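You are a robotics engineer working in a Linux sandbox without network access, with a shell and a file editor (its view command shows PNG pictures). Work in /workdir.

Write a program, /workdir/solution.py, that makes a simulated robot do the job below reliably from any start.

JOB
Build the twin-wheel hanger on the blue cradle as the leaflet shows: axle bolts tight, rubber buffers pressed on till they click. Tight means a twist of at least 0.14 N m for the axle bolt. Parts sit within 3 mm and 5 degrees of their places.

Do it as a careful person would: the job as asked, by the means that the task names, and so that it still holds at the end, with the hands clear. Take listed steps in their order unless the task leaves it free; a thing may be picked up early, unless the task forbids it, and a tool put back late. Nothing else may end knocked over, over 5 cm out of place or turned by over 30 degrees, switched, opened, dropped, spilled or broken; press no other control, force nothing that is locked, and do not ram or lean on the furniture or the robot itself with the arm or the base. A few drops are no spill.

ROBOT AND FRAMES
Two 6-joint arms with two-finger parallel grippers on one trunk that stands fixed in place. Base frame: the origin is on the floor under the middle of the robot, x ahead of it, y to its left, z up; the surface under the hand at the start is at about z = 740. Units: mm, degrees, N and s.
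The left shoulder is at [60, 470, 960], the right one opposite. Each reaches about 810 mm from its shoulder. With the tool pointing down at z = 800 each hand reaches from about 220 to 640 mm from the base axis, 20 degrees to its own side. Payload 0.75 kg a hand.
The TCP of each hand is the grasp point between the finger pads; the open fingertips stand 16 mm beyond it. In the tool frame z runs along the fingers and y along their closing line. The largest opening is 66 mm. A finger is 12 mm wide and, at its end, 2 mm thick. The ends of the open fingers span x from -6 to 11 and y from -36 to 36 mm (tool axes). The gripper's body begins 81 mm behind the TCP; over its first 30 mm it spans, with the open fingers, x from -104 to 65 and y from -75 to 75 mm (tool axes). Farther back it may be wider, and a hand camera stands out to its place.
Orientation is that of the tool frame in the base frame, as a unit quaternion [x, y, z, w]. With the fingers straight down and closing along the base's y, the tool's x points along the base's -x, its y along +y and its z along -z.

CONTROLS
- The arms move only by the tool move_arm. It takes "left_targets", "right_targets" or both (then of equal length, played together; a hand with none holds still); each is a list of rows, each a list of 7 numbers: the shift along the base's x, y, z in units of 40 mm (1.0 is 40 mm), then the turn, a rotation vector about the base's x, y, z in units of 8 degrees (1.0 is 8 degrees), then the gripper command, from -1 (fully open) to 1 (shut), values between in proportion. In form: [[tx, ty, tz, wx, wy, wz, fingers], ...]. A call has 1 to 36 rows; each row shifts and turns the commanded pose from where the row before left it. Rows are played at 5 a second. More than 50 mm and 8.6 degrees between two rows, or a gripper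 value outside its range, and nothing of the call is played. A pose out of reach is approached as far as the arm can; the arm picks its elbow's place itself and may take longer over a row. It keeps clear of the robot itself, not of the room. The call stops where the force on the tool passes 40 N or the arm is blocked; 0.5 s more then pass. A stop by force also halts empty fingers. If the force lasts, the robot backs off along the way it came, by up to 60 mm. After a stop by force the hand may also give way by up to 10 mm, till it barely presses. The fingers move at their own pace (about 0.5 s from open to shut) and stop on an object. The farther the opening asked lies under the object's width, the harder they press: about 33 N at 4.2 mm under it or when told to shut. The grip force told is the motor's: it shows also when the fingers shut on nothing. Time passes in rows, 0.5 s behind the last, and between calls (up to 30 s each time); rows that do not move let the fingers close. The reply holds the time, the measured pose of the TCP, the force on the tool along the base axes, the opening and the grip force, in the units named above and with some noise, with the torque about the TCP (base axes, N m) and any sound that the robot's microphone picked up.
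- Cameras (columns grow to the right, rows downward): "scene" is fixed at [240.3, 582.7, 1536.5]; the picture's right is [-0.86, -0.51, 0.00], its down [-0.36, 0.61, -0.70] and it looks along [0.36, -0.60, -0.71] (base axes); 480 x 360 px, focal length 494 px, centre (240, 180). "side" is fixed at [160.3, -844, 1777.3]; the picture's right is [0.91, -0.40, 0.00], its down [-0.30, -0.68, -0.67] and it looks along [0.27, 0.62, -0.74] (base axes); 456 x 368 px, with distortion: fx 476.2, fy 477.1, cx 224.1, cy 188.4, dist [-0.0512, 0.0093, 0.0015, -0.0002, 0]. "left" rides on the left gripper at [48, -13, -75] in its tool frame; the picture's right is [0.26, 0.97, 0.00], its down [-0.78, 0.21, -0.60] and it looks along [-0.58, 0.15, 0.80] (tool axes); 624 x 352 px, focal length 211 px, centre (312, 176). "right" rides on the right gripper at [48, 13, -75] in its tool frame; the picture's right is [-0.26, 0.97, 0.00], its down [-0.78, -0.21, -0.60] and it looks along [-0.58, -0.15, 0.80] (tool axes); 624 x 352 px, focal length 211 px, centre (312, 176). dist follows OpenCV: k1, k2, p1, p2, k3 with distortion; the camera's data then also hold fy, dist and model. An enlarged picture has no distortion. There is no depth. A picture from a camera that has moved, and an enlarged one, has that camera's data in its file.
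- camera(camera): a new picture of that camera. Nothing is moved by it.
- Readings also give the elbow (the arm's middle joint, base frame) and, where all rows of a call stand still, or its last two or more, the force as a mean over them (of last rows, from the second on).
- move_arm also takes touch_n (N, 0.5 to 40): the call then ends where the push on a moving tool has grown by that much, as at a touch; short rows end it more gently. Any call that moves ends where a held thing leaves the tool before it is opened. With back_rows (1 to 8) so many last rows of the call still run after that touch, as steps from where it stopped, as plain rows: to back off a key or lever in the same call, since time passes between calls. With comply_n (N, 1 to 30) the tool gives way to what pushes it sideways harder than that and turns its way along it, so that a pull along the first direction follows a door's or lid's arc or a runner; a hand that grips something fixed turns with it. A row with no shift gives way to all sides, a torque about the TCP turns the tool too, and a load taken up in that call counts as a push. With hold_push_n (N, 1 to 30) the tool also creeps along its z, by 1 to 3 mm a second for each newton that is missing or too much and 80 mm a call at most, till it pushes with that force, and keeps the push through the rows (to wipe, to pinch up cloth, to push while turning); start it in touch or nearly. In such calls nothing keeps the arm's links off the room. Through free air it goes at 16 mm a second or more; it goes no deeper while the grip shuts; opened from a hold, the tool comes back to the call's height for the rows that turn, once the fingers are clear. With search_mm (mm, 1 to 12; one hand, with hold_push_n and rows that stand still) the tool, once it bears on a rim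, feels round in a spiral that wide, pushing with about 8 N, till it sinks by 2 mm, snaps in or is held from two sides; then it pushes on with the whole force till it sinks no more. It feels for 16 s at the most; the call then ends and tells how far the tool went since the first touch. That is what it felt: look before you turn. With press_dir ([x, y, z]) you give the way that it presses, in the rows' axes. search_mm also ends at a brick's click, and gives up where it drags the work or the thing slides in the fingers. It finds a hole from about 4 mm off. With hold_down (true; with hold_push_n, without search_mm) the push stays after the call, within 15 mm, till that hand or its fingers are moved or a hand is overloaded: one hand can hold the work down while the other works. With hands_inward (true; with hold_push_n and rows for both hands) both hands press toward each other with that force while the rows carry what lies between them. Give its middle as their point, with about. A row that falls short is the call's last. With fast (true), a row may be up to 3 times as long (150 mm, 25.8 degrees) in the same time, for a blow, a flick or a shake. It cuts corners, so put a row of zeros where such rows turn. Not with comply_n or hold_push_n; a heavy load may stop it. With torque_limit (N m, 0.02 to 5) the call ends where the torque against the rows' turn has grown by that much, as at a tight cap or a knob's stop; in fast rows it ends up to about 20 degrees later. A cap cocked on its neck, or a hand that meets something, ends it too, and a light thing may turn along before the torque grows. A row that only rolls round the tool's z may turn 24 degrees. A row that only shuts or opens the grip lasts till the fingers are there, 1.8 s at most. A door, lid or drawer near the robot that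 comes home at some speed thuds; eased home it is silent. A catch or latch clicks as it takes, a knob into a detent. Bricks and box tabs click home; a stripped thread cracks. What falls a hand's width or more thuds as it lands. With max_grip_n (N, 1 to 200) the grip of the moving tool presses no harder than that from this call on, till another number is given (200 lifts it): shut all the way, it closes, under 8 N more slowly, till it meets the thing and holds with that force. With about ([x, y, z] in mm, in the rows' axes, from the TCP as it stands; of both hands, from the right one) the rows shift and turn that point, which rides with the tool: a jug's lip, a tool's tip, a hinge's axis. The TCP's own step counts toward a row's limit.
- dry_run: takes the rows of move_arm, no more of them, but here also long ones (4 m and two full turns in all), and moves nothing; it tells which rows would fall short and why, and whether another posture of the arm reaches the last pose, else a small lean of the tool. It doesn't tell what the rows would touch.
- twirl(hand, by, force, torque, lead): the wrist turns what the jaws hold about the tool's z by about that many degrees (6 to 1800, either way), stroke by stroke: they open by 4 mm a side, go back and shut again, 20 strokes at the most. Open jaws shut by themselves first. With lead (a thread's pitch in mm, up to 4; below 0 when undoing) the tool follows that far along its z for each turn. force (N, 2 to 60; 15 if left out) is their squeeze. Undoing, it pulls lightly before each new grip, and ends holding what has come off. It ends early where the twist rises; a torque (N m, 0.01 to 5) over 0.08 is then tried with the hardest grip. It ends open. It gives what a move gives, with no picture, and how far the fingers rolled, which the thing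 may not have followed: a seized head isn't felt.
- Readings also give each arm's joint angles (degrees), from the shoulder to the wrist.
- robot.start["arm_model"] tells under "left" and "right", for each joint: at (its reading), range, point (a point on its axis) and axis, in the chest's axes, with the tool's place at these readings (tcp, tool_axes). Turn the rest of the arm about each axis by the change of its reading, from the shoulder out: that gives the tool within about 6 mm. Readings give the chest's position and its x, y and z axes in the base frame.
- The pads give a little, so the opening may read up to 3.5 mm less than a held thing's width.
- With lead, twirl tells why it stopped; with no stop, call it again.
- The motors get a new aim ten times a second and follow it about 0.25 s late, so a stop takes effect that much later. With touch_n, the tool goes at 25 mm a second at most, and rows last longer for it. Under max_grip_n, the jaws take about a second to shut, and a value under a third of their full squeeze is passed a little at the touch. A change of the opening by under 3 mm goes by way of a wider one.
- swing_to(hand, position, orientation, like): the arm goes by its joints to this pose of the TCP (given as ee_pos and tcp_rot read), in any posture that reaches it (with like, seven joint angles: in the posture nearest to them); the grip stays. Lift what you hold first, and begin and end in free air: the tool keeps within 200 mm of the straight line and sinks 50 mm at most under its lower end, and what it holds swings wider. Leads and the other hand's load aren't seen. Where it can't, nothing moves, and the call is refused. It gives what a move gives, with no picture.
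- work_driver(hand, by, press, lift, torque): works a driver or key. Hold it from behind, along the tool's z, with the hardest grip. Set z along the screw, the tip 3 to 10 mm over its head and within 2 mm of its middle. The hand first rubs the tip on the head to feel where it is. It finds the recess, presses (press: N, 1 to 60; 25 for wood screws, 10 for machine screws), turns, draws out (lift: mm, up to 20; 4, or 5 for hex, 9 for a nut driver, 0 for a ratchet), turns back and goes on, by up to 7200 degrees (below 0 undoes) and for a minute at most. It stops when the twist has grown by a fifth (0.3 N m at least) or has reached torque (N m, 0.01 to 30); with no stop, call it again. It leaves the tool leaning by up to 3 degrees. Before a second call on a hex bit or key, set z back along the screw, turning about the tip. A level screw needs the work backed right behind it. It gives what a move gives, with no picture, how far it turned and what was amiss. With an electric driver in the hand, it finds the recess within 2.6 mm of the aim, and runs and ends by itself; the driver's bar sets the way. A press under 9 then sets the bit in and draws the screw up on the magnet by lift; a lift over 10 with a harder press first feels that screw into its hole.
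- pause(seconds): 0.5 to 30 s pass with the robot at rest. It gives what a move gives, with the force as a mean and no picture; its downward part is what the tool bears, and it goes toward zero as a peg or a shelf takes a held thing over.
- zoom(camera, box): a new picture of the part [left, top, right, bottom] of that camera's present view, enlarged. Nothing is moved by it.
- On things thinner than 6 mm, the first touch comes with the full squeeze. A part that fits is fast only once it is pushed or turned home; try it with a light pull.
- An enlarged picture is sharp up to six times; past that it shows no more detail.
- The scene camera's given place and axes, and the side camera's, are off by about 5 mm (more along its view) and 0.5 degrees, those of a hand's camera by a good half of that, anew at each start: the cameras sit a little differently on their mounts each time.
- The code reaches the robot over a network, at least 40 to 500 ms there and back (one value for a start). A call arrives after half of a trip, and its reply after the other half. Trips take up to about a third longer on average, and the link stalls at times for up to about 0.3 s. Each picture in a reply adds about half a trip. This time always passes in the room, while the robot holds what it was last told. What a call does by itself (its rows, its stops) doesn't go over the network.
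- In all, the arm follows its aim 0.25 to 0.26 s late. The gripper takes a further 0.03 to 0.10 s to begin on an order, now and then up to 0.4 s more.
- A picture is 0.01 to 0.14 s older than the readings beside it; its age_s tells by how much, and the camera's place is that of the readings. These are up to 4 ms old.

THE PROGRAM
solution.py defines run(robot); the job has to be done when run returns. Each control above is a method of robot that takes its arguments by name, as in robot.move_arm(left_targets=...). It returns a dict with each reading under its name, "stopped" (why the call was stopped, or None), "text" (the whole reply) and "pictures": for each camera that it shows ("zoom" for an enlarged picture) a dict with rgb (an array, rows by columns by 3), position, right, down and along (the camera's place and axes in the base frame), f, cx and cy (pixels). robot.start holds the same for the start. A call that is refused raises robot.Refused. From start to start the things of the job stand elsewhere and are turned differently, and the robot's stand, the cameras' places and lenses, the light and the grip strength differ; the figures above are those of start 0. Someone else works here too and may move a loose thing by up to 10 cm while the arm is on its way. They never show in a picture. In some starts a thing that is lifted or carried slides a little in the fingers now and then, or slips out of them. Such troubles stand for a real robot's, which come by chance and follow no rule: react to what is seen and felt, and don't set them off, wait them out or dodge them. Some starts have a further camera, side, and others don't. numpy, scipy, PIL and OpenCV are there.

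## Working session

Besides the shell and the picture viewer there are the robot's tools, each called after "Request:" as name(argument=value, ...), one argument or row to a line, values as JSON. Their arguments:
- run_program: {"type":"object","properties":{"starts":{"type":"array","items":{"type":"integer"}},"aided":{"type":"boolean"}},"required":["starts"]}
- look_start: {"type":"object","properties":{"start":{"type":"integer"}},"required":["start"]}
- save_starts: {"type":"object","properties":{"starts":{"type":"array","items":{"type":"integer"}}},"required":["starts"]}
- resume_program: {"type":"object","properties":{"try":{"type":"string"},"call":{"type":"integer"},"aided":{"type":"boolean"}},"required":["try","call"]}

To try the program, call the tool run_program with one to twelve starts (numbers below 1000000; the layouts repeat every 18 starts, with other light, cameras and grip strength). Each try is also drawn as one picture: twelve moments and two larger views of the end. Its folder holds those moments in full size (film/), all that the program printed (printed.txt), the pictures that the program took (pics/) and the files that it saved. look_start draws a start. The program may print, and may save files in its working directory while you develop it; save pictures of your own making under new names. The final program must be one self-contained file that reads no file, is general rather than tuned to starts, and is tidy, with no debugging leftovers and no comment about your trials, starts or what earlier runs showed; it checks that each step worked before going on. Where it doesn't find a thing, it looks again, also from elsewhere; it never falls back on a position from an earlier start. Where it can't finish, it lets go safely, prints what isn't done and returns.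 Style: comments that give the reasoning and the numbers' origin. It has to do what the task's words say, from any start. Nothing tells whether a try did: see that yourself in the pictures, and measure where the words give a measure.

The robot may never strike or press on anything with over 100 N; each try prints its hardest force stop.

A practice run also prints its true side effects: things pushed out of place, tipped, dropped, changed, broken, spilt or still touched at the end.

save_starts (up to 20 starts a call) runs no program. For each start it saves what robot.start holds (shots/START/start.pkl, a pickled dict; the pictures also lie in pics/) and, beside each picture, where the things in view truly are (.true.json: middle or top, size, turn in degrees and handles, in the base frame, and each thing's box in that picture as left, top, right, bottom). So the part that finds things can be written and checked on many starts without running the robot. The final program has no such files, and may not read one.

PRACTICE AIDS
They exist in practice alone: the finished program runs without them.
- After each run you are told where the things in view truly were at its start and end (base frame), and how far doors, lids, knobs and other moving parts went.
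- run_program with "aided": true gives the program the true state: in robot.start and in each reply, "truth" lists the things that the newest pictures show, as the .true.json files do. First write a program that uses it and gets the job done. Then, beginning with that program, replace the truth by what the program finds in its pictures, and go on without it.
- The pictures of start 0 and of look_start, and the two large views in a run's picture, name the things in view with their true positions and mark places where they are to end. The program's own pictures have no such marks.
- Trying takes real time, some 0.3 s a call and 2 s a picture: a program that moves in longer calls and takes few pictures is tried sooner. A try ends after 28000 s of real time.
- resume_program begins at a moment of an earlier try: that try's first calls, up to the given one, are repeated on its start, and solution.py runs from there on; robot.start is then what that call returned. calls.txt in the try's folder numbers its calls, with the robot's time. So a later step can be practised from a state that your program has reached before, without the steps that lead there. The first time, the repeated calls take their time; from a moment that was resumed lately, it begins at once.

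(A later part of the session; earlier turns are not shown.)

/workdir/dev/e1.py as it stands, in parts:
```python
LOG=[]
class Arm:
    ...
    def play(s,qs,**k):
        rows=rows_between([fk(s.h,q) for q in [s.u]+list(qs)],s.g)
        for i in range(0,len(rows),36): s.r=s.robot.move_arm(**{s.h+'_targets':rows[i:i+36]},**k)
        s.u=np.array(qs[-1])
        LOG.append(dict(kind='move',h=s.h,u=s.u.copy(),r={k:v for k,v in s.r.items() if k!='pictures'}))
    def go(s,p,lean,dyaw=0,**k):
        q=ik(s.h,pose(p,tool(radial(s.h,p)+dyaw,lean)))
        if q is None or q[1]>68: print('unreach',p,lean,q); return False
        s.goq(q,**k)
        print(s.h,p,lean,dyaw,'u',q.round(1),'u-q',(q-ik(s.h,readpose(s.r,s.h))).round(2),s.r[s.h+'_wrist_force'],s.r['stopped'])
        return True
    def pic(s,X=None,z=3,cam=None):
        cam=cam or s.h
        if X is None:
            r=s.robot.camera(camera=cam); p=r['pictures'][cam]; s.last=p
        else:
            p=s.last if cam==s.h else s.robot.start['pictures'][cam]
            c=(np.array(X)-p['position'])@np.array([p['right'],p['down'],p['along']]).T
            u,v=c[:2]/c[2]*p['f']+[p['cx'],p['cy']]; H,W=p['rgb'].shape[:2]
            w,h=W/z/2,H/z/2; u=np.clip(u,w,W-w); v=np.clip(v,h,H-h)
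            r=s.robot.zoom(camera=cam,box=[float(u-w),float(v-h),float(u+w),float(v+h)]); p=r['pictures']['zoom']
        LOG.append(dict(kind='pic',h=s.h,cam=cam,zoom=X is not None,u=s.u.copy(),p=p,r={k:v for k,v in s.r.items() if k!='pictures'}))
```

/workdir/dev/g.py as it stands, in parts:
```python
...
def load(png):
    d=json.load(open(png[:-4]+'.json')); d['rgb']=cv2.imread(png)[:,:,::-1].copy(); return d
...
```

```bash
cd /workdir; mkdir -p src; cat > src/a_math.py <<'EOF'
import numpy as np
import cv2
from scipy.spatial.transform import Rotation


# ----------------------------------------------------------------------------------------------
# Poses (4 x 4 matrices, mm and degrees)
# ----------------------------------------------------------------------------------------------

UP = np.array([0.0, 0.0, 1.0])
RAD = np.pi / 180
norm = np.linalg.norm


def unit(v):
    v = np.asarray(v, float)
    return v / np.maximum(norm(v, axis=-1, keepdims=True), 1e-12)


def rot(v):
    return Rotation.from_rotvec(np.array(v, float), degrees=True).as_matrix()


def rotvec(R):
    return Rotation.from_matrix(np.array(R)).as_rotvec(degrees=True)


def rx(a):
    c, s = np.cos(a * RAD), np.sin(a * RAD)
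    return np.array([[1, 0, 0], [0, c, -s], [0, s, c]])


def ry(a):
    c, s = np.cos(a * RAD), np.sin(a * RAD)
    return np.array([[c, 0, s], [0, 1, 0], [-s, 0, c]])


def rz(a):
    c, s = np.cos(a * RAD), np.sin(a * RAD)
    return np.array([[c, -s, 0], [s, c, 0], [0, 0, 1]])


def pose(p=(0, 0, 0), R=None):
    T = np.eye(4)
    T[:3, 3] = p
    if R is not None:
        T[:3, :3] = R
    return T


def inv(T):
    return pose(-T[:3, :3].T @ T[:3, 3], T[:3, :3].T)


def app(T, X):
    return np.asarray(X, float) @ T[:3, :3].T + T[:3, 3]


def about(point, R):
    """The motion that turns everything by R about a point."""
    point = np.asarray(point, float)
    return pose(point - R @ point, R)


def wrap(a, period=360.0):
    return (a + period / 2) % period - period / 2


def heading(v):
    return np.degrees(np.arctan2(v[1], v[0]))


def angle(a, b):
    return np.degrees(np.arccos(np.clip(unit(a) @ unit(b), -1, 1)))


def turn_onto(a, b):
    """The shortest rotation that takes direction a to direction b."""
    return rot(unit(np.cross(a, b)) * angle(a, b))
EOF
cat > src/b_shapes.py <<'EOF'


# ----------------------------------------------------------------------------------------------
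# Shapes: each gives its outline as seen from an eye, and tells where rays hit it
# ----------------------------------------------------------------------------------------------

# Typical colours. Only the direction of the contrast between two of them is used.
COLOURS = dict(bench=(150, 152, 150), blue=(95, 135, 175), wood=(225, 190, 140), dark=(55, 55, 58),
               brass=(150, 108, 20), red=(175, 45, 40), white=(245, 238, 220), zinc=(205, 205, 208),
               steel=(150, 150, 150), black=(18, 18, 17), hole=(30, 27, 22))
MATERIAL = {name: i for i, name in enumerate(COLOURS)}


def along(a, b, step):
    """Points spread along a straight edge, clear of its corners, with their direction."""
    n = max(1, int(norm(b - a) / step))
    s = (np.arange(n)[:, None] + 0.5) / n
    return a + s * (b - a), np.tile(unit(b - a), (n, 1))


def circle(centre, radius, step):
    a = np.linspace(0, 2 * np.pi, max(12, int(2 * np.pi * radius / step)), endpoint=False)
    out = np.c_[np.cos(a), np.sin(a), 0 * a]
    return centre + radius * out, np.cross(UP, out), out


class Prism:
    """A convex polygon (anticlockwise) drawn out from z0 to z1."""

    def __init__(self, corners, z0, z1, material, creases=False):
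        self.corners, self.z0, self.z1 = np.array(corners, float), z0, z1
        self.material, self.creases = MATERIAL[material], creases
        side = unit(np.roll(self.corners, -1, 0) - self.corners)
        self.normals = np.r_[np.c_[side[:, 1], -side[:, 0], 0 * side[:, 0]], [UP, -UP]]
        self.offsets = np.r_[(self.normals[:-2, :2] * self.corners).sum(1), z1, -z0]

    def outline(self, eye, step):
        """Edges run anticlockwise round the faces that are turned to the eye."""
        front = self.normals @ eye > self.offsets
        n, edges = len(self.corners), []
        for i in range(n):
            a, b = self.corners[i], self.corners[(i + 1) % n]
            for p, q, f, g in (([*a, self.z1], [*b, self.z1], n, i), ([*b, self.z0], [*a, self.z0], n + 1, i),
                               ([*b, self.z0], [*b, self.z1], i, (i + 1) % n)):
                if front[f] != front[g] or (self.creases and front[f]):
                    p, q = (p, q) if front[f] else (q, p)
                    edges.append(along(np.array(p), np.array(q), step))
        return edges

    def hit(self, eye, rays):
        slope = rays @ self.normals.T
        t = (self.offsets - self.normals @ eye) / np.where(abs(slope) < 1e-9, 1e-9, slope)
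        enter = np.where(slope < 0, t, -np.inf).max(1)
        leave = np.where(slope >= 0, t, np.inf).min(1)
        return np.where((enter < leave) & (enter > 0), enter, np.inf)


def box(x0, x1, y0, y1, z0, z1, material, creases=False):
    return Prism([(x0, y0), (x1, y0), (x1, y1), (x0, y1)], z0, z1, material, creases)


class Cylinder:
    """An upright cylinder; ends tells which of its two rims are sharp enough to be measured."""

    def __init__(self, x, y, radius, z0, z1, material, ends=(True, True), creases=False):
        self.centre, self.radius, self.z0, self.z1 = np.array([x, y, 0.0]), radius, z0, z1
        self.material, self.ends, self.creases = MATERIAL[material], ends, creases

    def outline(self, eye, step):
        edges = []
        for z, sign, sharp in ((self.z0, -1, self.ends[0]), (self.z1, 1, self.ends[1])):
            X, T, out = circle(self.centre + z * UP, self.radius, step)
            wall, face = ((eye - X) * out).sum(1) > 0, sign * (eye[2] - z) > 0
            keep = ((wall != face) | (self.creases and face)) & sharp
            edges.append((X[keep], T[keep] * (sign if face else -sign)))
        d = (eye - self.centre)[:2]
        if norm(d) > 1.3 * self.radius:
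            for sign in (1, -1):
                p = self.centre + rz(heading(d) + sign * np.degrees(np.arccos(self.radius / norm(d))))[:, 0] * self.radius
                edges.append(along(*[p + self.z0 * UP, p + self.z1 * UP][::sign], step))
        return edges

    def hit(self, eye, rays):
        o = (eye - self.centre)[:2]
        a, b = np.maximum((rays[:, :2] ** 2).sum(1), 1e-12), rays[:, :2] @ o
        disc = b * b - a * (o @ o - self.radius ** 2)
        root = np.sqrt(np.maximum(disc, 0))
        tz = (np.array([self.z0, self.z1]) - eye[2]) / np.where(abs(rays[:, 2:]) < 1e-9, 1e-9, rays[:, 2:])
        enter, leave = np.maximum((-b - root) / a, tz.min(1)), np.minimum((-b + root) / a, tz.max(1))
        return np.where((disc > 0) & (enter < leave) & (enter > 0), enter, np.inf)


class Spot:
    """A round mark on a top face, such as the mouth of a hole."""

    def __init__(self, x, y, radius, z, material):
        self.centre, self.radius, self.material = np.array([x, y, z + 0.02]), radius, MATERIAL[material]

    def outline(self, eye, step):
        return [circle(self.centre, self.radius, step)[:2]] if eye[2] > self.centre[2] else []

    def hit(self, eye, rays):
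        t = (self.centre[2] - eye[2]) / np.minimum(rays[:, 2], -1e-9)
        inside = norm(eye[:2] + t[:, None] * rays[:, :2] - self.centre[:2], axis=1) < self.radius
        return np.where(inside & (t > 0), t, np.inf)


class Body:
    """A rigid thing: shapes to be measured, further ones that only hide things, and a pose."""

    def __init__(self, name, shapes, hiding=(), T=None):
        self.name, self.shapes, self.hiding, self.T = name, list(shapes), list(hiding), T

    @property
    def p(self):
        return self.T[:3, 3]

    def outline(self, eye, step):
        local = app(inv(self.T), eye)
        found = [(X, D, np.full(len(X), i)) for i, s in enumerate(self.shapes) for X, D in s.outline(local, step)]
        X, D, index = (np.concatenate(part) for part in zip(*found, (np.zeros((0, 3)), np.zeros((0, 3)), np.zeros(0, int))))
        return app(self.T, X), D @ self.T[:3, :3].T, index


def cast(bodies, eye, rays):
    """Distance and material of what each unit ray meets first (the bench if nothing else)."""
    depth, material = np.full(len(rays), np.inf), np.full(len(rays), MATERIAL['bench'])
    for body in bodies:
        local, local_rays = app(inv(body.T), eye), rays @ body.T[:3, :3]
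        for shape in body.shapes + body.hiding:
            t = shape.hit(local, local_rays)
            material[t < depth] = shape.material
            depth = np.minimum(depth, t)
    return depth, material
EOF
cat > src/c_vision.py <<'EOF'


# ----------------------------------------------------------------------------------------------
# Pictures, and fitting the outlines of known shapes to the edges in them
# ----------------------------------------------------------------------------------------------

def tones(rgb):
    """Log brightness and two log colour ratios: their steps don't change with light or colour cast."""
    r, g, b = np.moveaxis(np.log(np.asarray(rgb, np.float32) + 14), -1, 0)
    return np.stack([(r + 2 * g + b) / 4, 1.4 * (r - b), 1.4 * (r + b - 2 * g)], -1)


def contrast_table():
    """For each inner and outer material the direction of the step across their edge; 0 if unknown."""
    t = tones(list(COLOURS.values())) * [0.5, 1, 1]
    table = unit(t[None] - t[:, None])
    steel = MATERIAL['steel']
    for other, name in enumerate(COLOURS):
        if name in ('blue', 'wood', 'brass', 'red'):
            table[steel, other, 0] = table[other, steel, 0] = 0
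        elif name not in ('black', 'hole'):       # bright steel mirrors both light and dark
            table[steel, other] = table[other, steel] = 0
    return unit(table)


CONTRAST = contrast_table()


class Picture:
    def __init__(self, data):
        self.rgb = np.ascontiguousarray(data['rgb'])
        self.f, self.centre = data['f'], np.array([data['cx'], data['cy']])
        self.size = np.array(self.rgb.shape[1::-1])
        u, _, vt = np.linalg.svd(np.array([data['right'], data['down'], data['along']], float).T)
        self.read = pose(data['position'], u @ vt)      # the camera's pose as the motors tell it
        self.tones = tones(cv2.GaussianBlur(self.rgb.astype(np.float32), (0, 0), 0.7))
        self.blocked = np.zeros(self.rgb.shape[:2], np.uint8)

    def project(self, X):
        return X[..., :2] / np.maximum(X[..., 2:], 1e-3) * self.f + self.centre

    def rays(self, uv):
        n = (np.asarray(uv, float) - self.centre) / self.f
        return unit(np.concatenate([n, np.ones_like(n[..., :1])], -1))

    def sample(self, image, uv):
        uv = (uv - 0.5).astype(np.float32)
        return cv2.remap(image, uv[..., 0], uv[..., 1], cv2.INTER_LINEAR, borderMode=cv2.BORDER_REPLICATE)

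    def shows(self, uv, margin=3):
        inside = ((uv > margin) & (uv < self.size - margin)).all(-1)
        col, row = np.moveaxis(np.clip(uv, 0, self.size - 1).astype(int), -1, 0)
        return inside & (self.blocked[row, col] == 0)


class View:
    """Pictures that one camera took at rest. T is the best guess of that camera's true pose."""

    def __init__(self, picture, T):
        self.pictures, self.T, self.read = [picture], T, picture.read

    @property
    def p(self):
        return self.T[:3, 3]

    def camera(self, picture):
        return self.T @ inv(self.read) @ picture.read

    def project(self, X, picture=None):
        picture = picture or self.pictures[0]
        return picture.project(app(inv(self.camera(picture)), X))

    def on_plane(self, uv, z, picture=None):
        picture = picture or self.pictures[0]
        C = self.camera(picture)
        rays = picture.rays(uv) @ C[:3, :3].T
        return C[:3, 3] + rays * ((z - C[2, 3]) / np.minimum(rays[..., 2], -1e-3))[..., None]


class Edges:
    """The visible outline points of one body in one picture."""

    def __init__(self, view, picture, body, scene, spacing=5.0):
        self.view, self.picture, self.body = view, picture, body
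        C = view.camera(picture)
        eye = C[:3, 3]
        X, D, index = body.outline(eye, float(np.clip(spacing * norm(body.p - eye) / picture.f, 0.5, 6)))
        Xc = app(inv(C), X)
        uv = picture.project(Xc)
        keep = (Xc[:, 2] > 15) & picture.shows(uv)
        X, D, Xc, uv, index = X[keep], D[keep], Xc[keep], uv[keep], index[keep]
        run = unit(picture.project(Xc + 0.1 * D @ C[:3, :3]) - uv)
        normal = np.c_[-run[:, 1], run[:, 0]]
        # A ray just inside and one just outside the edge tell if it is hidden, and what lies behind it.
        distance = norm(Xc, axis=1)
        side = normal * (0.15 * picture.f / distance)[:, None]
        depth, material = cast([body] + [b for b in scene if b is not body], eye,
                               picture.rays(np.r_[uv - side, uv + side]) @ C[:3, :3].T)
        (inside, outside), (inner, outer) = depth.reshape(2, -1), material.reshape(2, -1)
        own = np.array([s.material for s in body.shapes])[index]
        creases = np.array([getattr(s, 'creases', False) for s in body.shapes])[index]
        keep = (np.minimum(inside, outside) > distance - 1.5) & (inner == own) & ((outer != own) | creases)
        self.X, self.uv, self.normal, self.index = X[keep], uv[keep], normal[keep], index[keep]
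        self.local = app(inv(body.T), self.X)
        self.contrast = CONTRAST[own[keep], outer[keep]]

    def __len__(self):
        return len(self.X)

    def profile(self, reach):
        """Strength of an edge of the expected kind at each pixel step across the outline."""
        steps = np.arange(-reach - 1, reach + 2.0)
        uv = self.uv[:, None] + steps[:, None] * self.normal[:, None]
        run = np.c_[self.normal[:, 1], -self.normal[:, 0]][:, None]
        values = sum(self.picture.sample(self.picture.tones, uv + k * run) for k in (-1.3, 0, 1.3)) / 3
        slope = (values[:, 2:] - values[:, :-2]) / 2
        strength = np.where(self.contrast.any(1)[:, None], (slope * self.contrast[:, None]).sum(2), abs(slope[..., 0]))
        return np.maximum(strength, 0) * self.picture.shows(uv[:, 1:-1], 1)

    def jacobian(self, freedom):
        """Pixels across the outline for each unit of the freedom's six shifts and turns."""
        sign = sum(1 if thing is self.body else -1 if thing is self.view else 0 for thing in freedom.things)
        if sign == 0:
            return np.zeros((len(self), 6))
        C = self.view.camera(self.picture)
        Xc = app(inv(C), self.X)
        g = np.c_[self.normal, -(self.normal * Xc[:, :2]).sum(1) / Xc[:, 2]] * self.picture.f / Xc[:, 2:] @ C[:3, :3].T
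        F = freedom.frame
        return sign * np.c_[g @ F[:3, :3], np.cross(self.X - F[:3, 3], g) @ F[:3, :3] * RAD]


class Freedom:
    """Bodies or views that may move as one: by about sigma (3 shifts, 3 turns) in a frame's axes."""

    def __init__(self, things, sigma, frame=None):
        self.things = things if isinstance(things, list) else [things]
        self.sigma = np.maximum(np.array(sigma, float), 1e-4)
        self.frame = pose(self.things[0].p) if frame is None else frame.copy()
        self.moved, self.spread = np.zeros(6), self.sigma

    def move(self, step):
        shift = self.frame[:3, :3] @ step[:3]
        motion = pose(shift) @ about(self.frame[:3, 3], rot(self.frame[:3, :3] @ step[3:]))
        for thing in self.things:
            thing.T = motion @ thing.T
        self.frame[:3, 3] += shift
        self.moved = self.moved + step


FAINT, CLEAR = 0.012, 0.05      # edge strengths (log units a pixel): above the grain, and beyond doubt


def peaks(strength):
    """Local maxima of the profiles: their places to a fraction of a pixel, and how clear each is."""
    left, mid, right = strength[:, :-2], strength[:, 1:-1], strength[:, 2:]
    is_peak = (mid > left) & (mid >= right) & (mid > FAINT)
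    place = np.arange(mid.shape[1]) - mid.shape[1] // 2 + 0.5 * (left - right) / np.minimum(left - 2 * mid + right, -1e-9) * is_peak
    return place, is_peak * mid / (mid + CLEAR)


def search(edges, freedoms, reach):
    """Cross-entropy search for the move that lays the most outline on edges, far from the first guess."""
    sigma = np.concatenate([f.sigma for f in freedoms])
    moved = np.concatenate([f.moved for f in freedoms]) / sigma
    J = np.vstack([np.hstack([e.jacobian(f) for f in freedoms]) for e in edges]) * sigma
    strength = np.vstack([e.profile(reach) for e in edges])
    thin = slice(None, None, len(J) // 300 + 1)
    J, strength = J[thin].astype(np.float32), strength[thin]
    strength = np.pad(strength ** 2 / (strength ** 2 + CLEAR ** 2), ((0, 0), (1, 1))).astype(np.float32)
    rng, rows = np.random.default_rng(0), np.arange(len(J))
    draws = rng.normal(size=(3000, len(sigma))) - moved
    draws[0] = 0
    for slack in np.geomspace(max(reach / 8, 1.5), 1.0, 7):
        width = 2 * int(slack / 2) + 1
        wide = cv2.GaussianBlur(cv2.dilate(strength, np.ones((1, width))), (2 * int(2 * slack) + 1, 1), slack * 0.7)
        columns = np.clip(np.rint(draws.astype(np.float32) @ J.T) + reach + 1, 0, 2 * reach + 2).astype(int)
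        score = wide[rows, columns].mean(1) - 0.003 * ((draws + moved) ** 2).sum(1)
        best = draws[np.argsort(-score)[:30]]
        # New draws round the best ones, scattered so that the outline moves by about the slack.
        scatter = np.linalg.cholesky(np.linalg.inv(J.T @ J / len(J) / (0.6 * slack) ** 2 + 6 * np.eye(len(sigma))))
        draws = np.r_[best, best[rng.integers(0, 30, 900)] + rng.normal(size=(900, len(sigma))) @ scatter.T]
    for i, f in enumerate(freedoms):
        f.move((best[0] * sigma)[6 * i:6 * i + 6])


def fit(views, bodies, freedoms, scene=(), coarse=True):
    """Moves the freedoms till the bodies' outlines lie on the pictures' edges.

    Returns, for each body, the share of its visible outline that was found and the number of points."""
    views = views if isinstance(views, list) else [views]
    scene = list(dict.fromkeys([*bodies, *scene]))
    sigma = np.concatenate([f.sigma for f in freedoms])

    def outlines():
        found = [Edges(v, p, b, scene) for v in views for p in v.pictures for b in bodies]
        return [e for e in found if len(e)]

    for scale in (2.5, 0.8) if coarse else ():
        edges = outlines()
        if edges:
            spread = np.concatenate([norm(np.hstack([e.jacobian(f) for f in freedoms]) * sigma, axis=1) for e in edges])
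            search(edges, freedoms, int(np.clip(scale * np.percentile(spread, 80), 5, 90)))
    result = {b: (0.0, 0) for b in bodies}
    for gate in (5.0, 3.0, 2.0):
        edges = outlines()
        if not edges:
            break
        J = np.vstack([np.hstack([e.jacobian(f) for f in freedoms]) for e in edges]) * sigma
        place, clear = peaks(np.vstack([e.profile(8) for e in edges]))
        moved = np.concatenate([f.moved for f in freedoms]) / sigma
        step, rows = np.zeros(len(sigma)), np.arange(len(J))
        for _ in range(6):
            miss = place - (J @ step)[:, None]
            weight = clear * np.maximum(1 - (miss / gate) ** 2, 0) ** 2
            pick = weight.argmax(1)
            # Neighbouring points share their errors, so each counts as if it were 1.5 pixels unsure.
            w = weight[rows, pick] / 1.5 ** 2
            H = J.T @ (J * w[:, None]) + np.eye(len(sigma))
            step = np.linalg.solve(H, J.T @ (w * place[rows, pick]) - moved)
        spread = np.sqrt(np.diag(np.linalg.inv(H))) * sigma
        for i, f in enumerate(freedoms):
            f.move((step * sigma)[6 * i:6 * i + 6])
            f.spread = spread[6 * i:6 * i + 6]
        good = (abs(miss[rows, pick]) < 1.3) & (clear[rows, pick] > 0.25)
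        owner = np.concatenate([np.full(len(e), bodies.index(e.body)) for e in edges])
        result = {b: (float(good[owner == i].sum() / max((owner == i).sum(), 1)), int((owner == i).sum()))
                  for i, b in enumerate(bodies)}
    return result
EOF
cat > dev/lib.py <<'EOF'
import glob as _g
for _f in sorted(_g.glob('/workdir/src/[a-y]_*.py')): exec(compile(open(_f).read(),_f,'exec'))
import json,pickle,glob,sys,time
np.set_printoptions(precision=2,suppress=True,linewidth=200)
def loadpic(png):
    d=json.load(open(png[:-4]+'.json')); d['rgb']=cv2.imread(png)[:,:,::-1].copy(); return d
def overlay(view,pic,bodies,scene=(),s=1):
    im=cv2.resize(pic.rgb,None,fx=s,fy=s,interpolation=cv2.INTER_CUBIC).copy()
    for b in bodies:
        e=Edges(view,pic,b,list(bodies)+list(scene))
        if not len(e): continue
        pl,cl=peaks(e.profile(3)); ok=((abs(pl)<1.3)&(cl>.25)).any(1)
        for (u,v),k in zip(e.uv*s,ok): cv2.circle(im,(int(u),int(v)),0 if s==1 else 1,(0,255,0) if k else (255,0,255),-1)
    return im
def sheet(ims,cols,out='/workdir/dev/m.png',scale=1):
    w=max(i.shape[1] for i in ims);h=max(i.shape[0] for i in ims)
    M=np.zeros(((len(ims)+cols-1)//cols*h,w*cols,3),np.uint8)
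    for k,i in enumerate(ims): M[k//cols*h:k//cols*h+i.shape[0],k%cols*w:k%cols*w+i.shape[1]]=i
    if scale!=1: M=cv2.resize(M,None,fx=scale,fy=scale,interpolation=cv2.INTER_AREA)
    cv2.imwrite(out,M[:,:,::-1])
EOF
cat > dev/geo.py <<'EOF'
from lib import *
from scipy.optimize import least_squares
G=dict(cx0=-90,cx1=90,cy=124,cz=12,px0=-39,px1=22,py0=20,py1=80,pz=4,pin1=-25,pin2=-67,pinr=5,pinz=7,pint=3,pinh=12,
 fx0=-22,fx1=22,fy=118,ft=4,sx=-130,sy=18,h1=-70,h2=-112,hr=5.6,kx0=-13,kx1=33,kxw=29,ky=50,kw=10,kz0=24,kz1=28,kr=7,tr=4,sty=107,str=3,stz=16,
 bx=100,by=52,bz=20,hx=75,hy=26,bhr=4,bux=25,wax=-25,rbx=-75,flr=11,fl0=44,fl1=47,shr=6,bor=4.3,war=11,wa0=29,wa1=31,wair=4.5,rbr=9,rbz=38)
def mk(G):
    g=type('g',(),G)
    cr=[box(g.cx0,g.cx1,-g.cy,g.cy,-g.cz,0,'blue'),box(g.px0,g.px1,g.py0,g.py1,0,g.pz,'wood'),box(g.px0,g.px1,-g.py1,-g.py0,0,g.pz,'wood')]
    for x in(g.pin1,g.pin2): cr+=[Cylinder(x,0,g.pinr,0,g.pinz,'steel',(True,False)),Cylinder(x,0,g.pint,g.pinh-.1,g.pinh,'steel',(False,True))]
    fr=[box(g.fx0,g.fx1,-g.fy,g.fy,0,g.ft,'dark'),box(g.sx,g.fx0,-g.sy,g.sy,0,g.ft,'dark')]
    for s in(1,-1):
        y=s*g.ky
        fr+=[box(g.kx0,g.kx1,y-g.kw,y+g.kw,g.kz0,g.kz1,'dark',True),box(g.kxw,g.kx1,y-g.kw,y+g.kw,0,g.kz0,'dark'),box(g.fx1,g.kxw,y-g.kw,y+g.kw,0,g.ft,'dark'),Spot(0,y,g.kr,g.kz1,'steel'),Spot(0,y,g.tr,g.ft,'hole'),Cylinder(0,s*g.sty,g.str,g.ft,g.stz,'steel')]
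    fr+=[Spot(g.h1,0,g.hr,g.ft,'steel'),Spot(g.h2,0,g.hr,g.ft,'steel')]
    bo=[box(-g.bx,g.bx,-g.by,g.by,0,g.bz,'wood')]
    for y in(g.hy,-g.hy):
        bo+=[Spot(g.hx,y,g.bhr,g.bz,'hole'),Cylinder(g.bux,y,g.flr,g.fl0,g.fl1,'brass',creases=True),Cylinder(g.bux,y,g.shr,g.bz,g.fl0,'brass'),Spot(g.bux,y,g.bor,g.fl1,'hole'),
             Cylinder(g.wax,y,g.war,g.wa0,g.wa1,'zinc'),Spot(g.wax,y,g.wair,g.wa1,'wood'),Cylinder(g.rbx,y,g.rbr,g.bz,g.rbz,'red')]
    return cr,fr,bo
cr,fr,bo=mk(G)
B=[Body('cradle',cr,T=pose([536,-3,752])),Body('frame',fr,T=pose([592,225,767],rz(14)@ry(6))@pose([48.5,0,-14])),Body('board',bo,T=pose([575,-195,756],rz(6))@pose([0,0,-16]))]
B[2].T=pose([550.5,-198,740],rz(6))
log=pickle.load(open('/workdir/runs/004_start0/log.pkl','rb'))
views=[]
def mask(p,wide):
    m=(cv2.GaussianBlur(wide.rgb,(0,0),1).max(2)<42).astype(np.uint8); m=cv2.morphologyEx(m,cv2.MORPH_OPEN,np.ones((3,3)))
    return m
for l in log:
    if l['kind']=='pic' and l['cam']==l['h']:
        p=Picture(l['p'])
        if l['zoom']: views[-1].pictures.append(p)
        else: views.append(View(p,p.read.copy())); views[-1].h=l['h']; views[-1].r=l['r']
views=[views[i] for i in (0,1,2,3,4,5,6,7,8,9)]
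FM={}
for h in('left','right'):
    a=np.max([cv2.GaussianBlur(v.pictures[0].rgb,(0,0),1).max(2) for v in views if v.h==h],0)
    FM[h]=cv2.dilate((a<75).astype(np.uint8),np.ones((5,5)))
for v in views:
    w=v.pictures[0]
    for p in v.pictures:
        uv=np.stack(np.meshgrid(np.arange(624)+.5,np.arange(352)+.5),-1)
        p.blocked=w.sample(FM[v.h],(uv-p.centre)/p.f*w.f+w.centre)
sv=[]
for n in('008','009','010','012','013'):
    p=Picture(loadpic(f'/workdir/runs/002_start0/pics/{n}_zoom.png'))
    if n in('008','012'): sv.append(View(p,p.read.copy()))
    elif n!='013': sv[-1].pictures.append(p)
if __name__=='__main__':
    print(fit(sv[0],B,[Freedom(sv[0],[4,4,4,.4,.4,.4]),Freedom(B[0],[5,5,0,0,0,1]),Freedom(B[1],[3,3,1,2,2,1]),Freedom(B[2],[1,1,0,0,0,1])]).values())
    ims=[overlay(sv[0],p,B) for p in sv[0].pictures]
    for v in views:
        t=time.time();f=Freedom(v,[6,6,6,3,3,3]); r=fit(v,B,[f]); print(v.h,f.moved,f.spread,[(round(a,2),n) for a,n in r.values()],round(time.time()-t,2))
    ims+=[overlay(views[i],views[i].pictures[1],B) for i in(0,1,2,4,8,9)]
    sheet(ims,3)
EOF
cd dev; python3 geo.py
```

```text
dict_values([(0.8449612403100775, 645), (0.6702586206896551, 464), (0.3707865168539326, 534)])
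left [-3.95 -2.6  -0.55  0.05  1.28  1.95] [0.58 0.36 0.39 0.07 0.14 0.04] [(0.9, 231), (0.8, 634), (0.1, 48)] 0.19
left [-4.07 -1.07  0.34 -0.82  1.59  1.55] [0.27 0.33 0.32 0.07 0.11 0.07] [(0.5, 100), (0.64, 634), (0.0, 0)] 0.17
left [-1.49 -1.16  1.11  0.02  1.26  1.9 ] [0.62 0.45 0.52 0.11 0.22 0.09] [(0.93, 60), (0.69, 530), (0.0, 0)] 0.16
left [-0.62 -0.38  1.05  0.1   1.04  1.79] [0.59 0.52 0.42 0.12 0.16 0.12] [(0.99, 79), (0.66, 612), (0.0, 0)] 0.17
left [-3.08 -6.99  0.85  0.69  1.36  2.1 ] [0.44 0.38 0.32 0.07 0.12 0.05] [(0.85, 511), (0.66, 220), (0.41, 118)] 0.18
left [-7.52 -5.82 -1.87 -0.03  1.58  1.99] [0.15 0.18 0.23 0.05 0.07 0.05] [(0.75, 644), (0.79, 52), (0.24, 169)] 0.18
right [-2.01 -7.67  2.11  1.19  1.57  1.26] [0.35 0.35 0.37 0.06 0.11 0.06] [(0.8, 568), (0.66, 435), (0.12, 146)] 0.19
right [-0.59 -7.   -0.36  0.35  0.39  0.16] [0.16 0.14 0.24 0.05 0.07 0.06] [(0.68, 633), (0.71, 182), (0.17, 52)] 0.18
right [-20.23  -6.92   1.68   1.08   1.46   1.54] [0.41 0.38 0.35 0.1  0.12 0.06] [(0.21, 204), (0.18, 51), (0.91, 626)] 0.17
right [-17.67  -7.12   3.42   0.26   0.9    0.45] [0.15 0.21 0.19 0.07 0.07 0.08] [(0.08, 145), (0.82, 34), (0.77, 630)] 0.17
```

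View /workdir/dev/m.png

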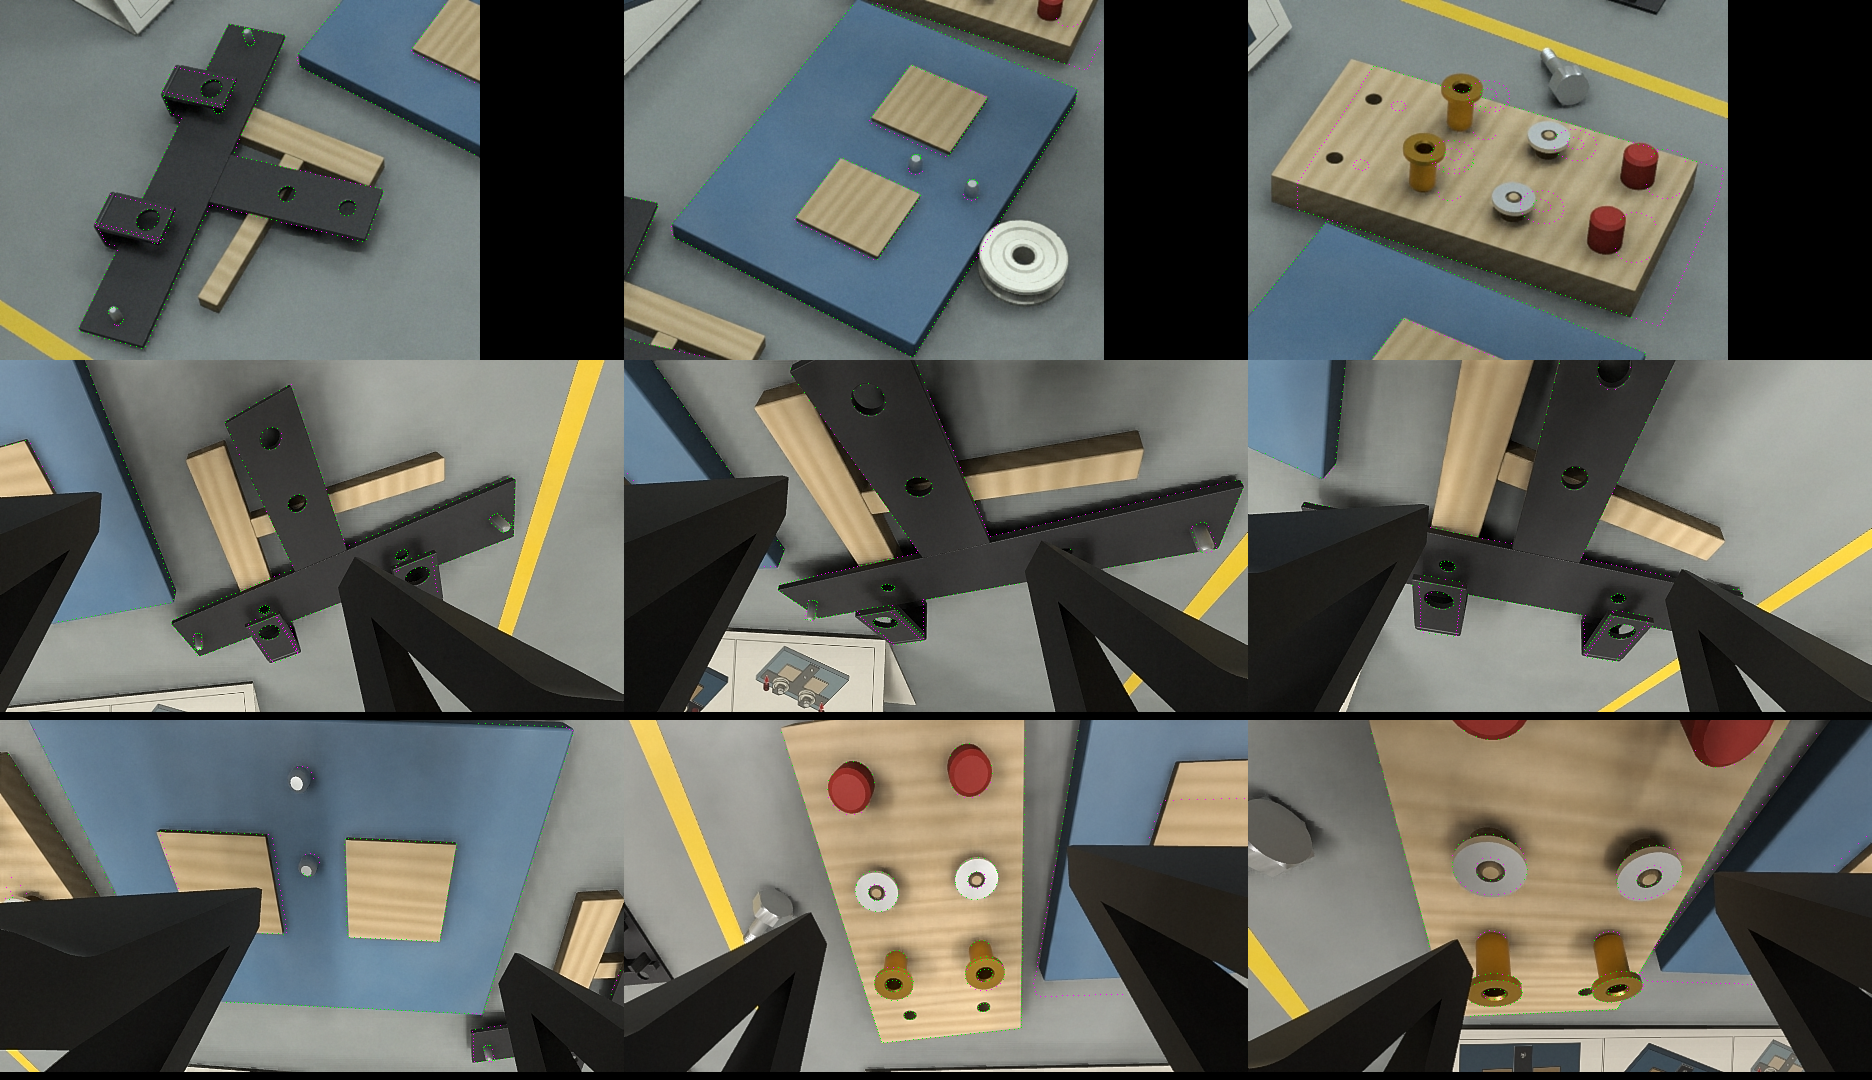

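```bash
cd /workdir/dev; cat > calib.py <<'EOF'
from lib import *
from scipy.spatial import cKDTree
def calibrate(G,mk,B,views,freedoms,keys,iters=(5,3,2,2),psig=1.5,scene=()):
    """G params; mk(G)->list of shape lists for bodies B; freedoms list"""
    G0=dict(G)
    for gate in iters:
        for b,s in zip(B,mk(G)): b.shapes=s
        E=[Edges(v,p,b,list(B)+list(scene)) for v in views for p in v.pictures for b in getattr(v,'bodies',B)]; E=[e for e in E if len(e)]
        pert=[mk({**G,k:G[k]+.2}) for k in keys]
        base=mk(G)
        def same(a,b): return all(np.array_equal(v,b.__dict__[k]) for k,v in a.__dict__.items())
        Js=[]
        for e in E:
            bi=B.index(e.body); Jp=np.zeros((len(e),len(keys)))
            C=e.view.camera(e.picture); eye=app(inv(e.body.T),C[:3,3]); M=inv(C)@e.body.T
            for si in np.unique(e.index):
                m=e.index==si
                def dense(sh):
                    o=sh.outline(eye,.15); return np.vstack([a for a,_ in o]),np.vstack([a for _,a in o])
                X0,D0=dense(base[bi][si]); i0=cKDTree(X0).query(e.local[m])[1]
                for k in range(len(keys)):
                    if same(base[bi][si],pert[k][bi][si]): continue
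                    X,D=dense(pert[k][bi][si]); i=cKDTree(np.c_[X,3*D]).query(np.c_[e.local[m],3*D0[i0]])[1]
                    Jp[m,k]=((e.picture.project(app(M,X[i]))-e.uv[m])*e.normal[m]).sum(1)/.2
            Js.append(np.hstack([Jp*psig]+[e.jacobian(f)*f.sigma for f in freedoms]))
        J=np.vstack(Js); place,clear=peaks(np.vstack([e.profile(8) for e in E]))
        moved=np.r_[[(G[k]-G0[k])/psig for k in keys],np.concatenate([f.moved/f.sigma for f in freedoms])]
        step=np.zeros(J.shape[1]);rows=np.arange(len(J))
        for _ in range(8):
            miss=place-(J@step)[:,None]; wt=clear*np.maximum(1-(miss/gate)**2,0)**2; pick=wt.argmax(1); w=wt[rows,pick]
            H=J.T@(J*w[:,None])+np.eye(J.shape[1]); step=np.linalg.solve(H,J.T@(w*place[rows,pick])-moved)
        for i,k in enumerate(keys): G[k]+=step[i]*psig
        n=len(keys)
        for i,f in enumerate(freedoms): f.move(step[n+6*i:n+6*i+6]*f.sigma)
        sd=np.sqrt(np.diag(np.linalg.inv(H)))[:n]*psig
        print('rms',np.sqrt((w*miss[rows,pick]**2).sum()/w.sum()).round(3),(abs(miss[rows,pick])<1.3).mean().round(2))
    for b,s in zip(B,mk(G)): b.shapes=s
    print(' '.join(f'{k}={G[k]:.2f}({s:.2f})' for k,s in zip(keys,sd)))
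EOF
sed -i 's/B\[2\].T=pose(\[550.5,-198,740\],rz(6))//' geo.py
cat > geo2.py <<'EOF'
from geo import *
from calib import calibrate
fit(sv[0],B,[Freedom(sv[0],[4,4,4,.4,.4,.4]),Freedom(B[0],[5,5,0,0,0,1]),Freedom(B[1],[3,3,1,2,2,1]),Freedom(B[2],[1,1,0,0,0,1])])
fit(sv[1],B,[Freedom(sv[1],[4,4,4,.4,.4,.4])])
for v in views: fit(v,B,[Freedom(v,[6,6,6,3,3,3])])
F=[Freedom(v,[6,6,6,3,3,3]) for v in views+sv]+[Freedom(B[0],[5,5,0,0,0,1]),Freedom(B[1],[3,3,3,2,2,1]),Freedom(B[2],[.3,.3,0,0,0,.3])]
keys=[k for k in G if k not in('cx0','fy','bx','fx0')]
calibrate(G,mk,B,views+sv,F,keys,(5,4,3,2,2,1.5))
for b in B: print(b.p,rotvec(b.T[:3,:3]))
for v in views+sv: print(v.p-v.read[:3,3],rotvec(v.T[:3,:3]@v.read[:3,:3].T))
EOF
python3 geo2.py
```

```text
rms 0.731 0.84
rms 0.615 0.88
rms 0.483 0.88
rms 0.374 0.88
rms 0.369 0.87
rms 0.306 0.87
cx1=89.10(0.13) cy=122.08(0.10) cz=14.71(0.15) px0=-39.66(0.08) px1=20.95(0.13) py0=21.49(0.05) py1=79.41(0.08) pz=4.27(0.08) pin1=-24.91(0.12) pin2=-67.22(0.10) pinr=3.34(0.10) pinz=7.01(1.50) pint=3.32(0.08) pinh=9.38(0.14) fx1=21.91(0.12) ft=3.45(0.10) sx=-130.06(0.13) sy=17.91(0.05) h1=-70.03(0.15) h2=-112.22(0.15) hr=5.35(0.05) kx0=-12.89(0.13) kx1=31.92(0.15) kxw=30.94(0.73) ky=50.15(0.05) kw=12.80(0.04) kz0=23.37(0.14) kz1=26.93(0.10) kr=7.14(0.07) tr=3.84(0.08) sty=108.86(0.13) str=0.66(0.12) stz=14.47(0.21) by=51.91(0.06) bz=16.57(0.10) hx=74.94(0.13) hy=25.95(0.04) bhr=4.14(0.08) bux=25.38(0.10) wax=-24.71(0.10) rbx=-74.62(0.11) flr=10.67(0.05) fl0=40.09(0.15) fl1=42.86(0.11) shr=5.41(0.10) bor=3.96(0.08) war=11.05(0.06) wa0=25.43(0.18) wa1=27.99(0.14) wair=3.85(0.05) rbr=8.51(0.07) rbz=33.92(0.20)
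[539.39   0.64 752.  ] [ 0.   -0.    0.18]
[636.38 236.44 745.28] [-3.97  4.36 13.66]
[ 574.82 -195.05  740.  ] [ 0.   -0.    5.77]
[-0.36 -2.99 -4.93] [-0.07  0.57  2.22]
[ 0.36 -3.12 -3.99] [-0.6   0.89  2.06]
[ 3.64 -1.48 -3.85] [-0.12  0.5   2.35]
[ 4.68 -0.67 -3.97] [-0.02  0.15  2.44]
[ 1.58 -2.8  -4.63] [0.05 0.47 2.16]
[-0.23 -3.32 -4.73] [-0.42  1.1   1.83]
[ 4.89 -2.58 -0.05] [0.68 1.22 1.34]
[ 6.31 -3.77  0.45] [-0.15  0.52  0.15]
[ 4.48 -4.89 -1.85] [1.48 1.56 1.41]
[ 5.54 -3.47 -0.33] [0.15 0.78 0.27]
[ 1.99 -5.63 -5.47] [ 0.15 -0.03  0.33]
[ 4.26  2.09 -9.53] [-0.13 -0.05  0.09]
```

```bash
cd /workdir; cat > dev/x.py <<'EOF'
def run(robot):
    L=Arm(robot,'left')
    L.go([440,130,900],20,0); L.go([520,30,850],28,20)
    q0=L.u.copy()
    for j,a in enumerate((2,2,4,5,5,5)):
        for k in (1,0,-1,0):
            q=q0.copy(); q[j]+=a*k
            L.play([L.u+(q-L.u)*i/3 for i in (1,2,3)]); LOG[-1]['kind']='first'
            L.play([q]*4)
            if k==0: L.pic()
    for rep in range(2):
      for A in (1,1.5):
        amp=np.array([.8,1.4,2.4,2.5,1.5,2.])*A
        L.play([q0+(2*rep-1)*np.array([2,-2,4,5,5,5])*k/2 for k in (1,2,2,2)])
        L.play([q0+amp*(1-k/8)*(-1)**k for k in range(9) for _ in (0,1)]+[q0]); LOG[-1]['kind']='dither'
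        L.pic()
    pickle.dump(LOG,open('log.pkl','wb'))
EOF
cat dev/kin.py dev/e1.py dev/x.py > solution.py
```

```text
(no output)
```

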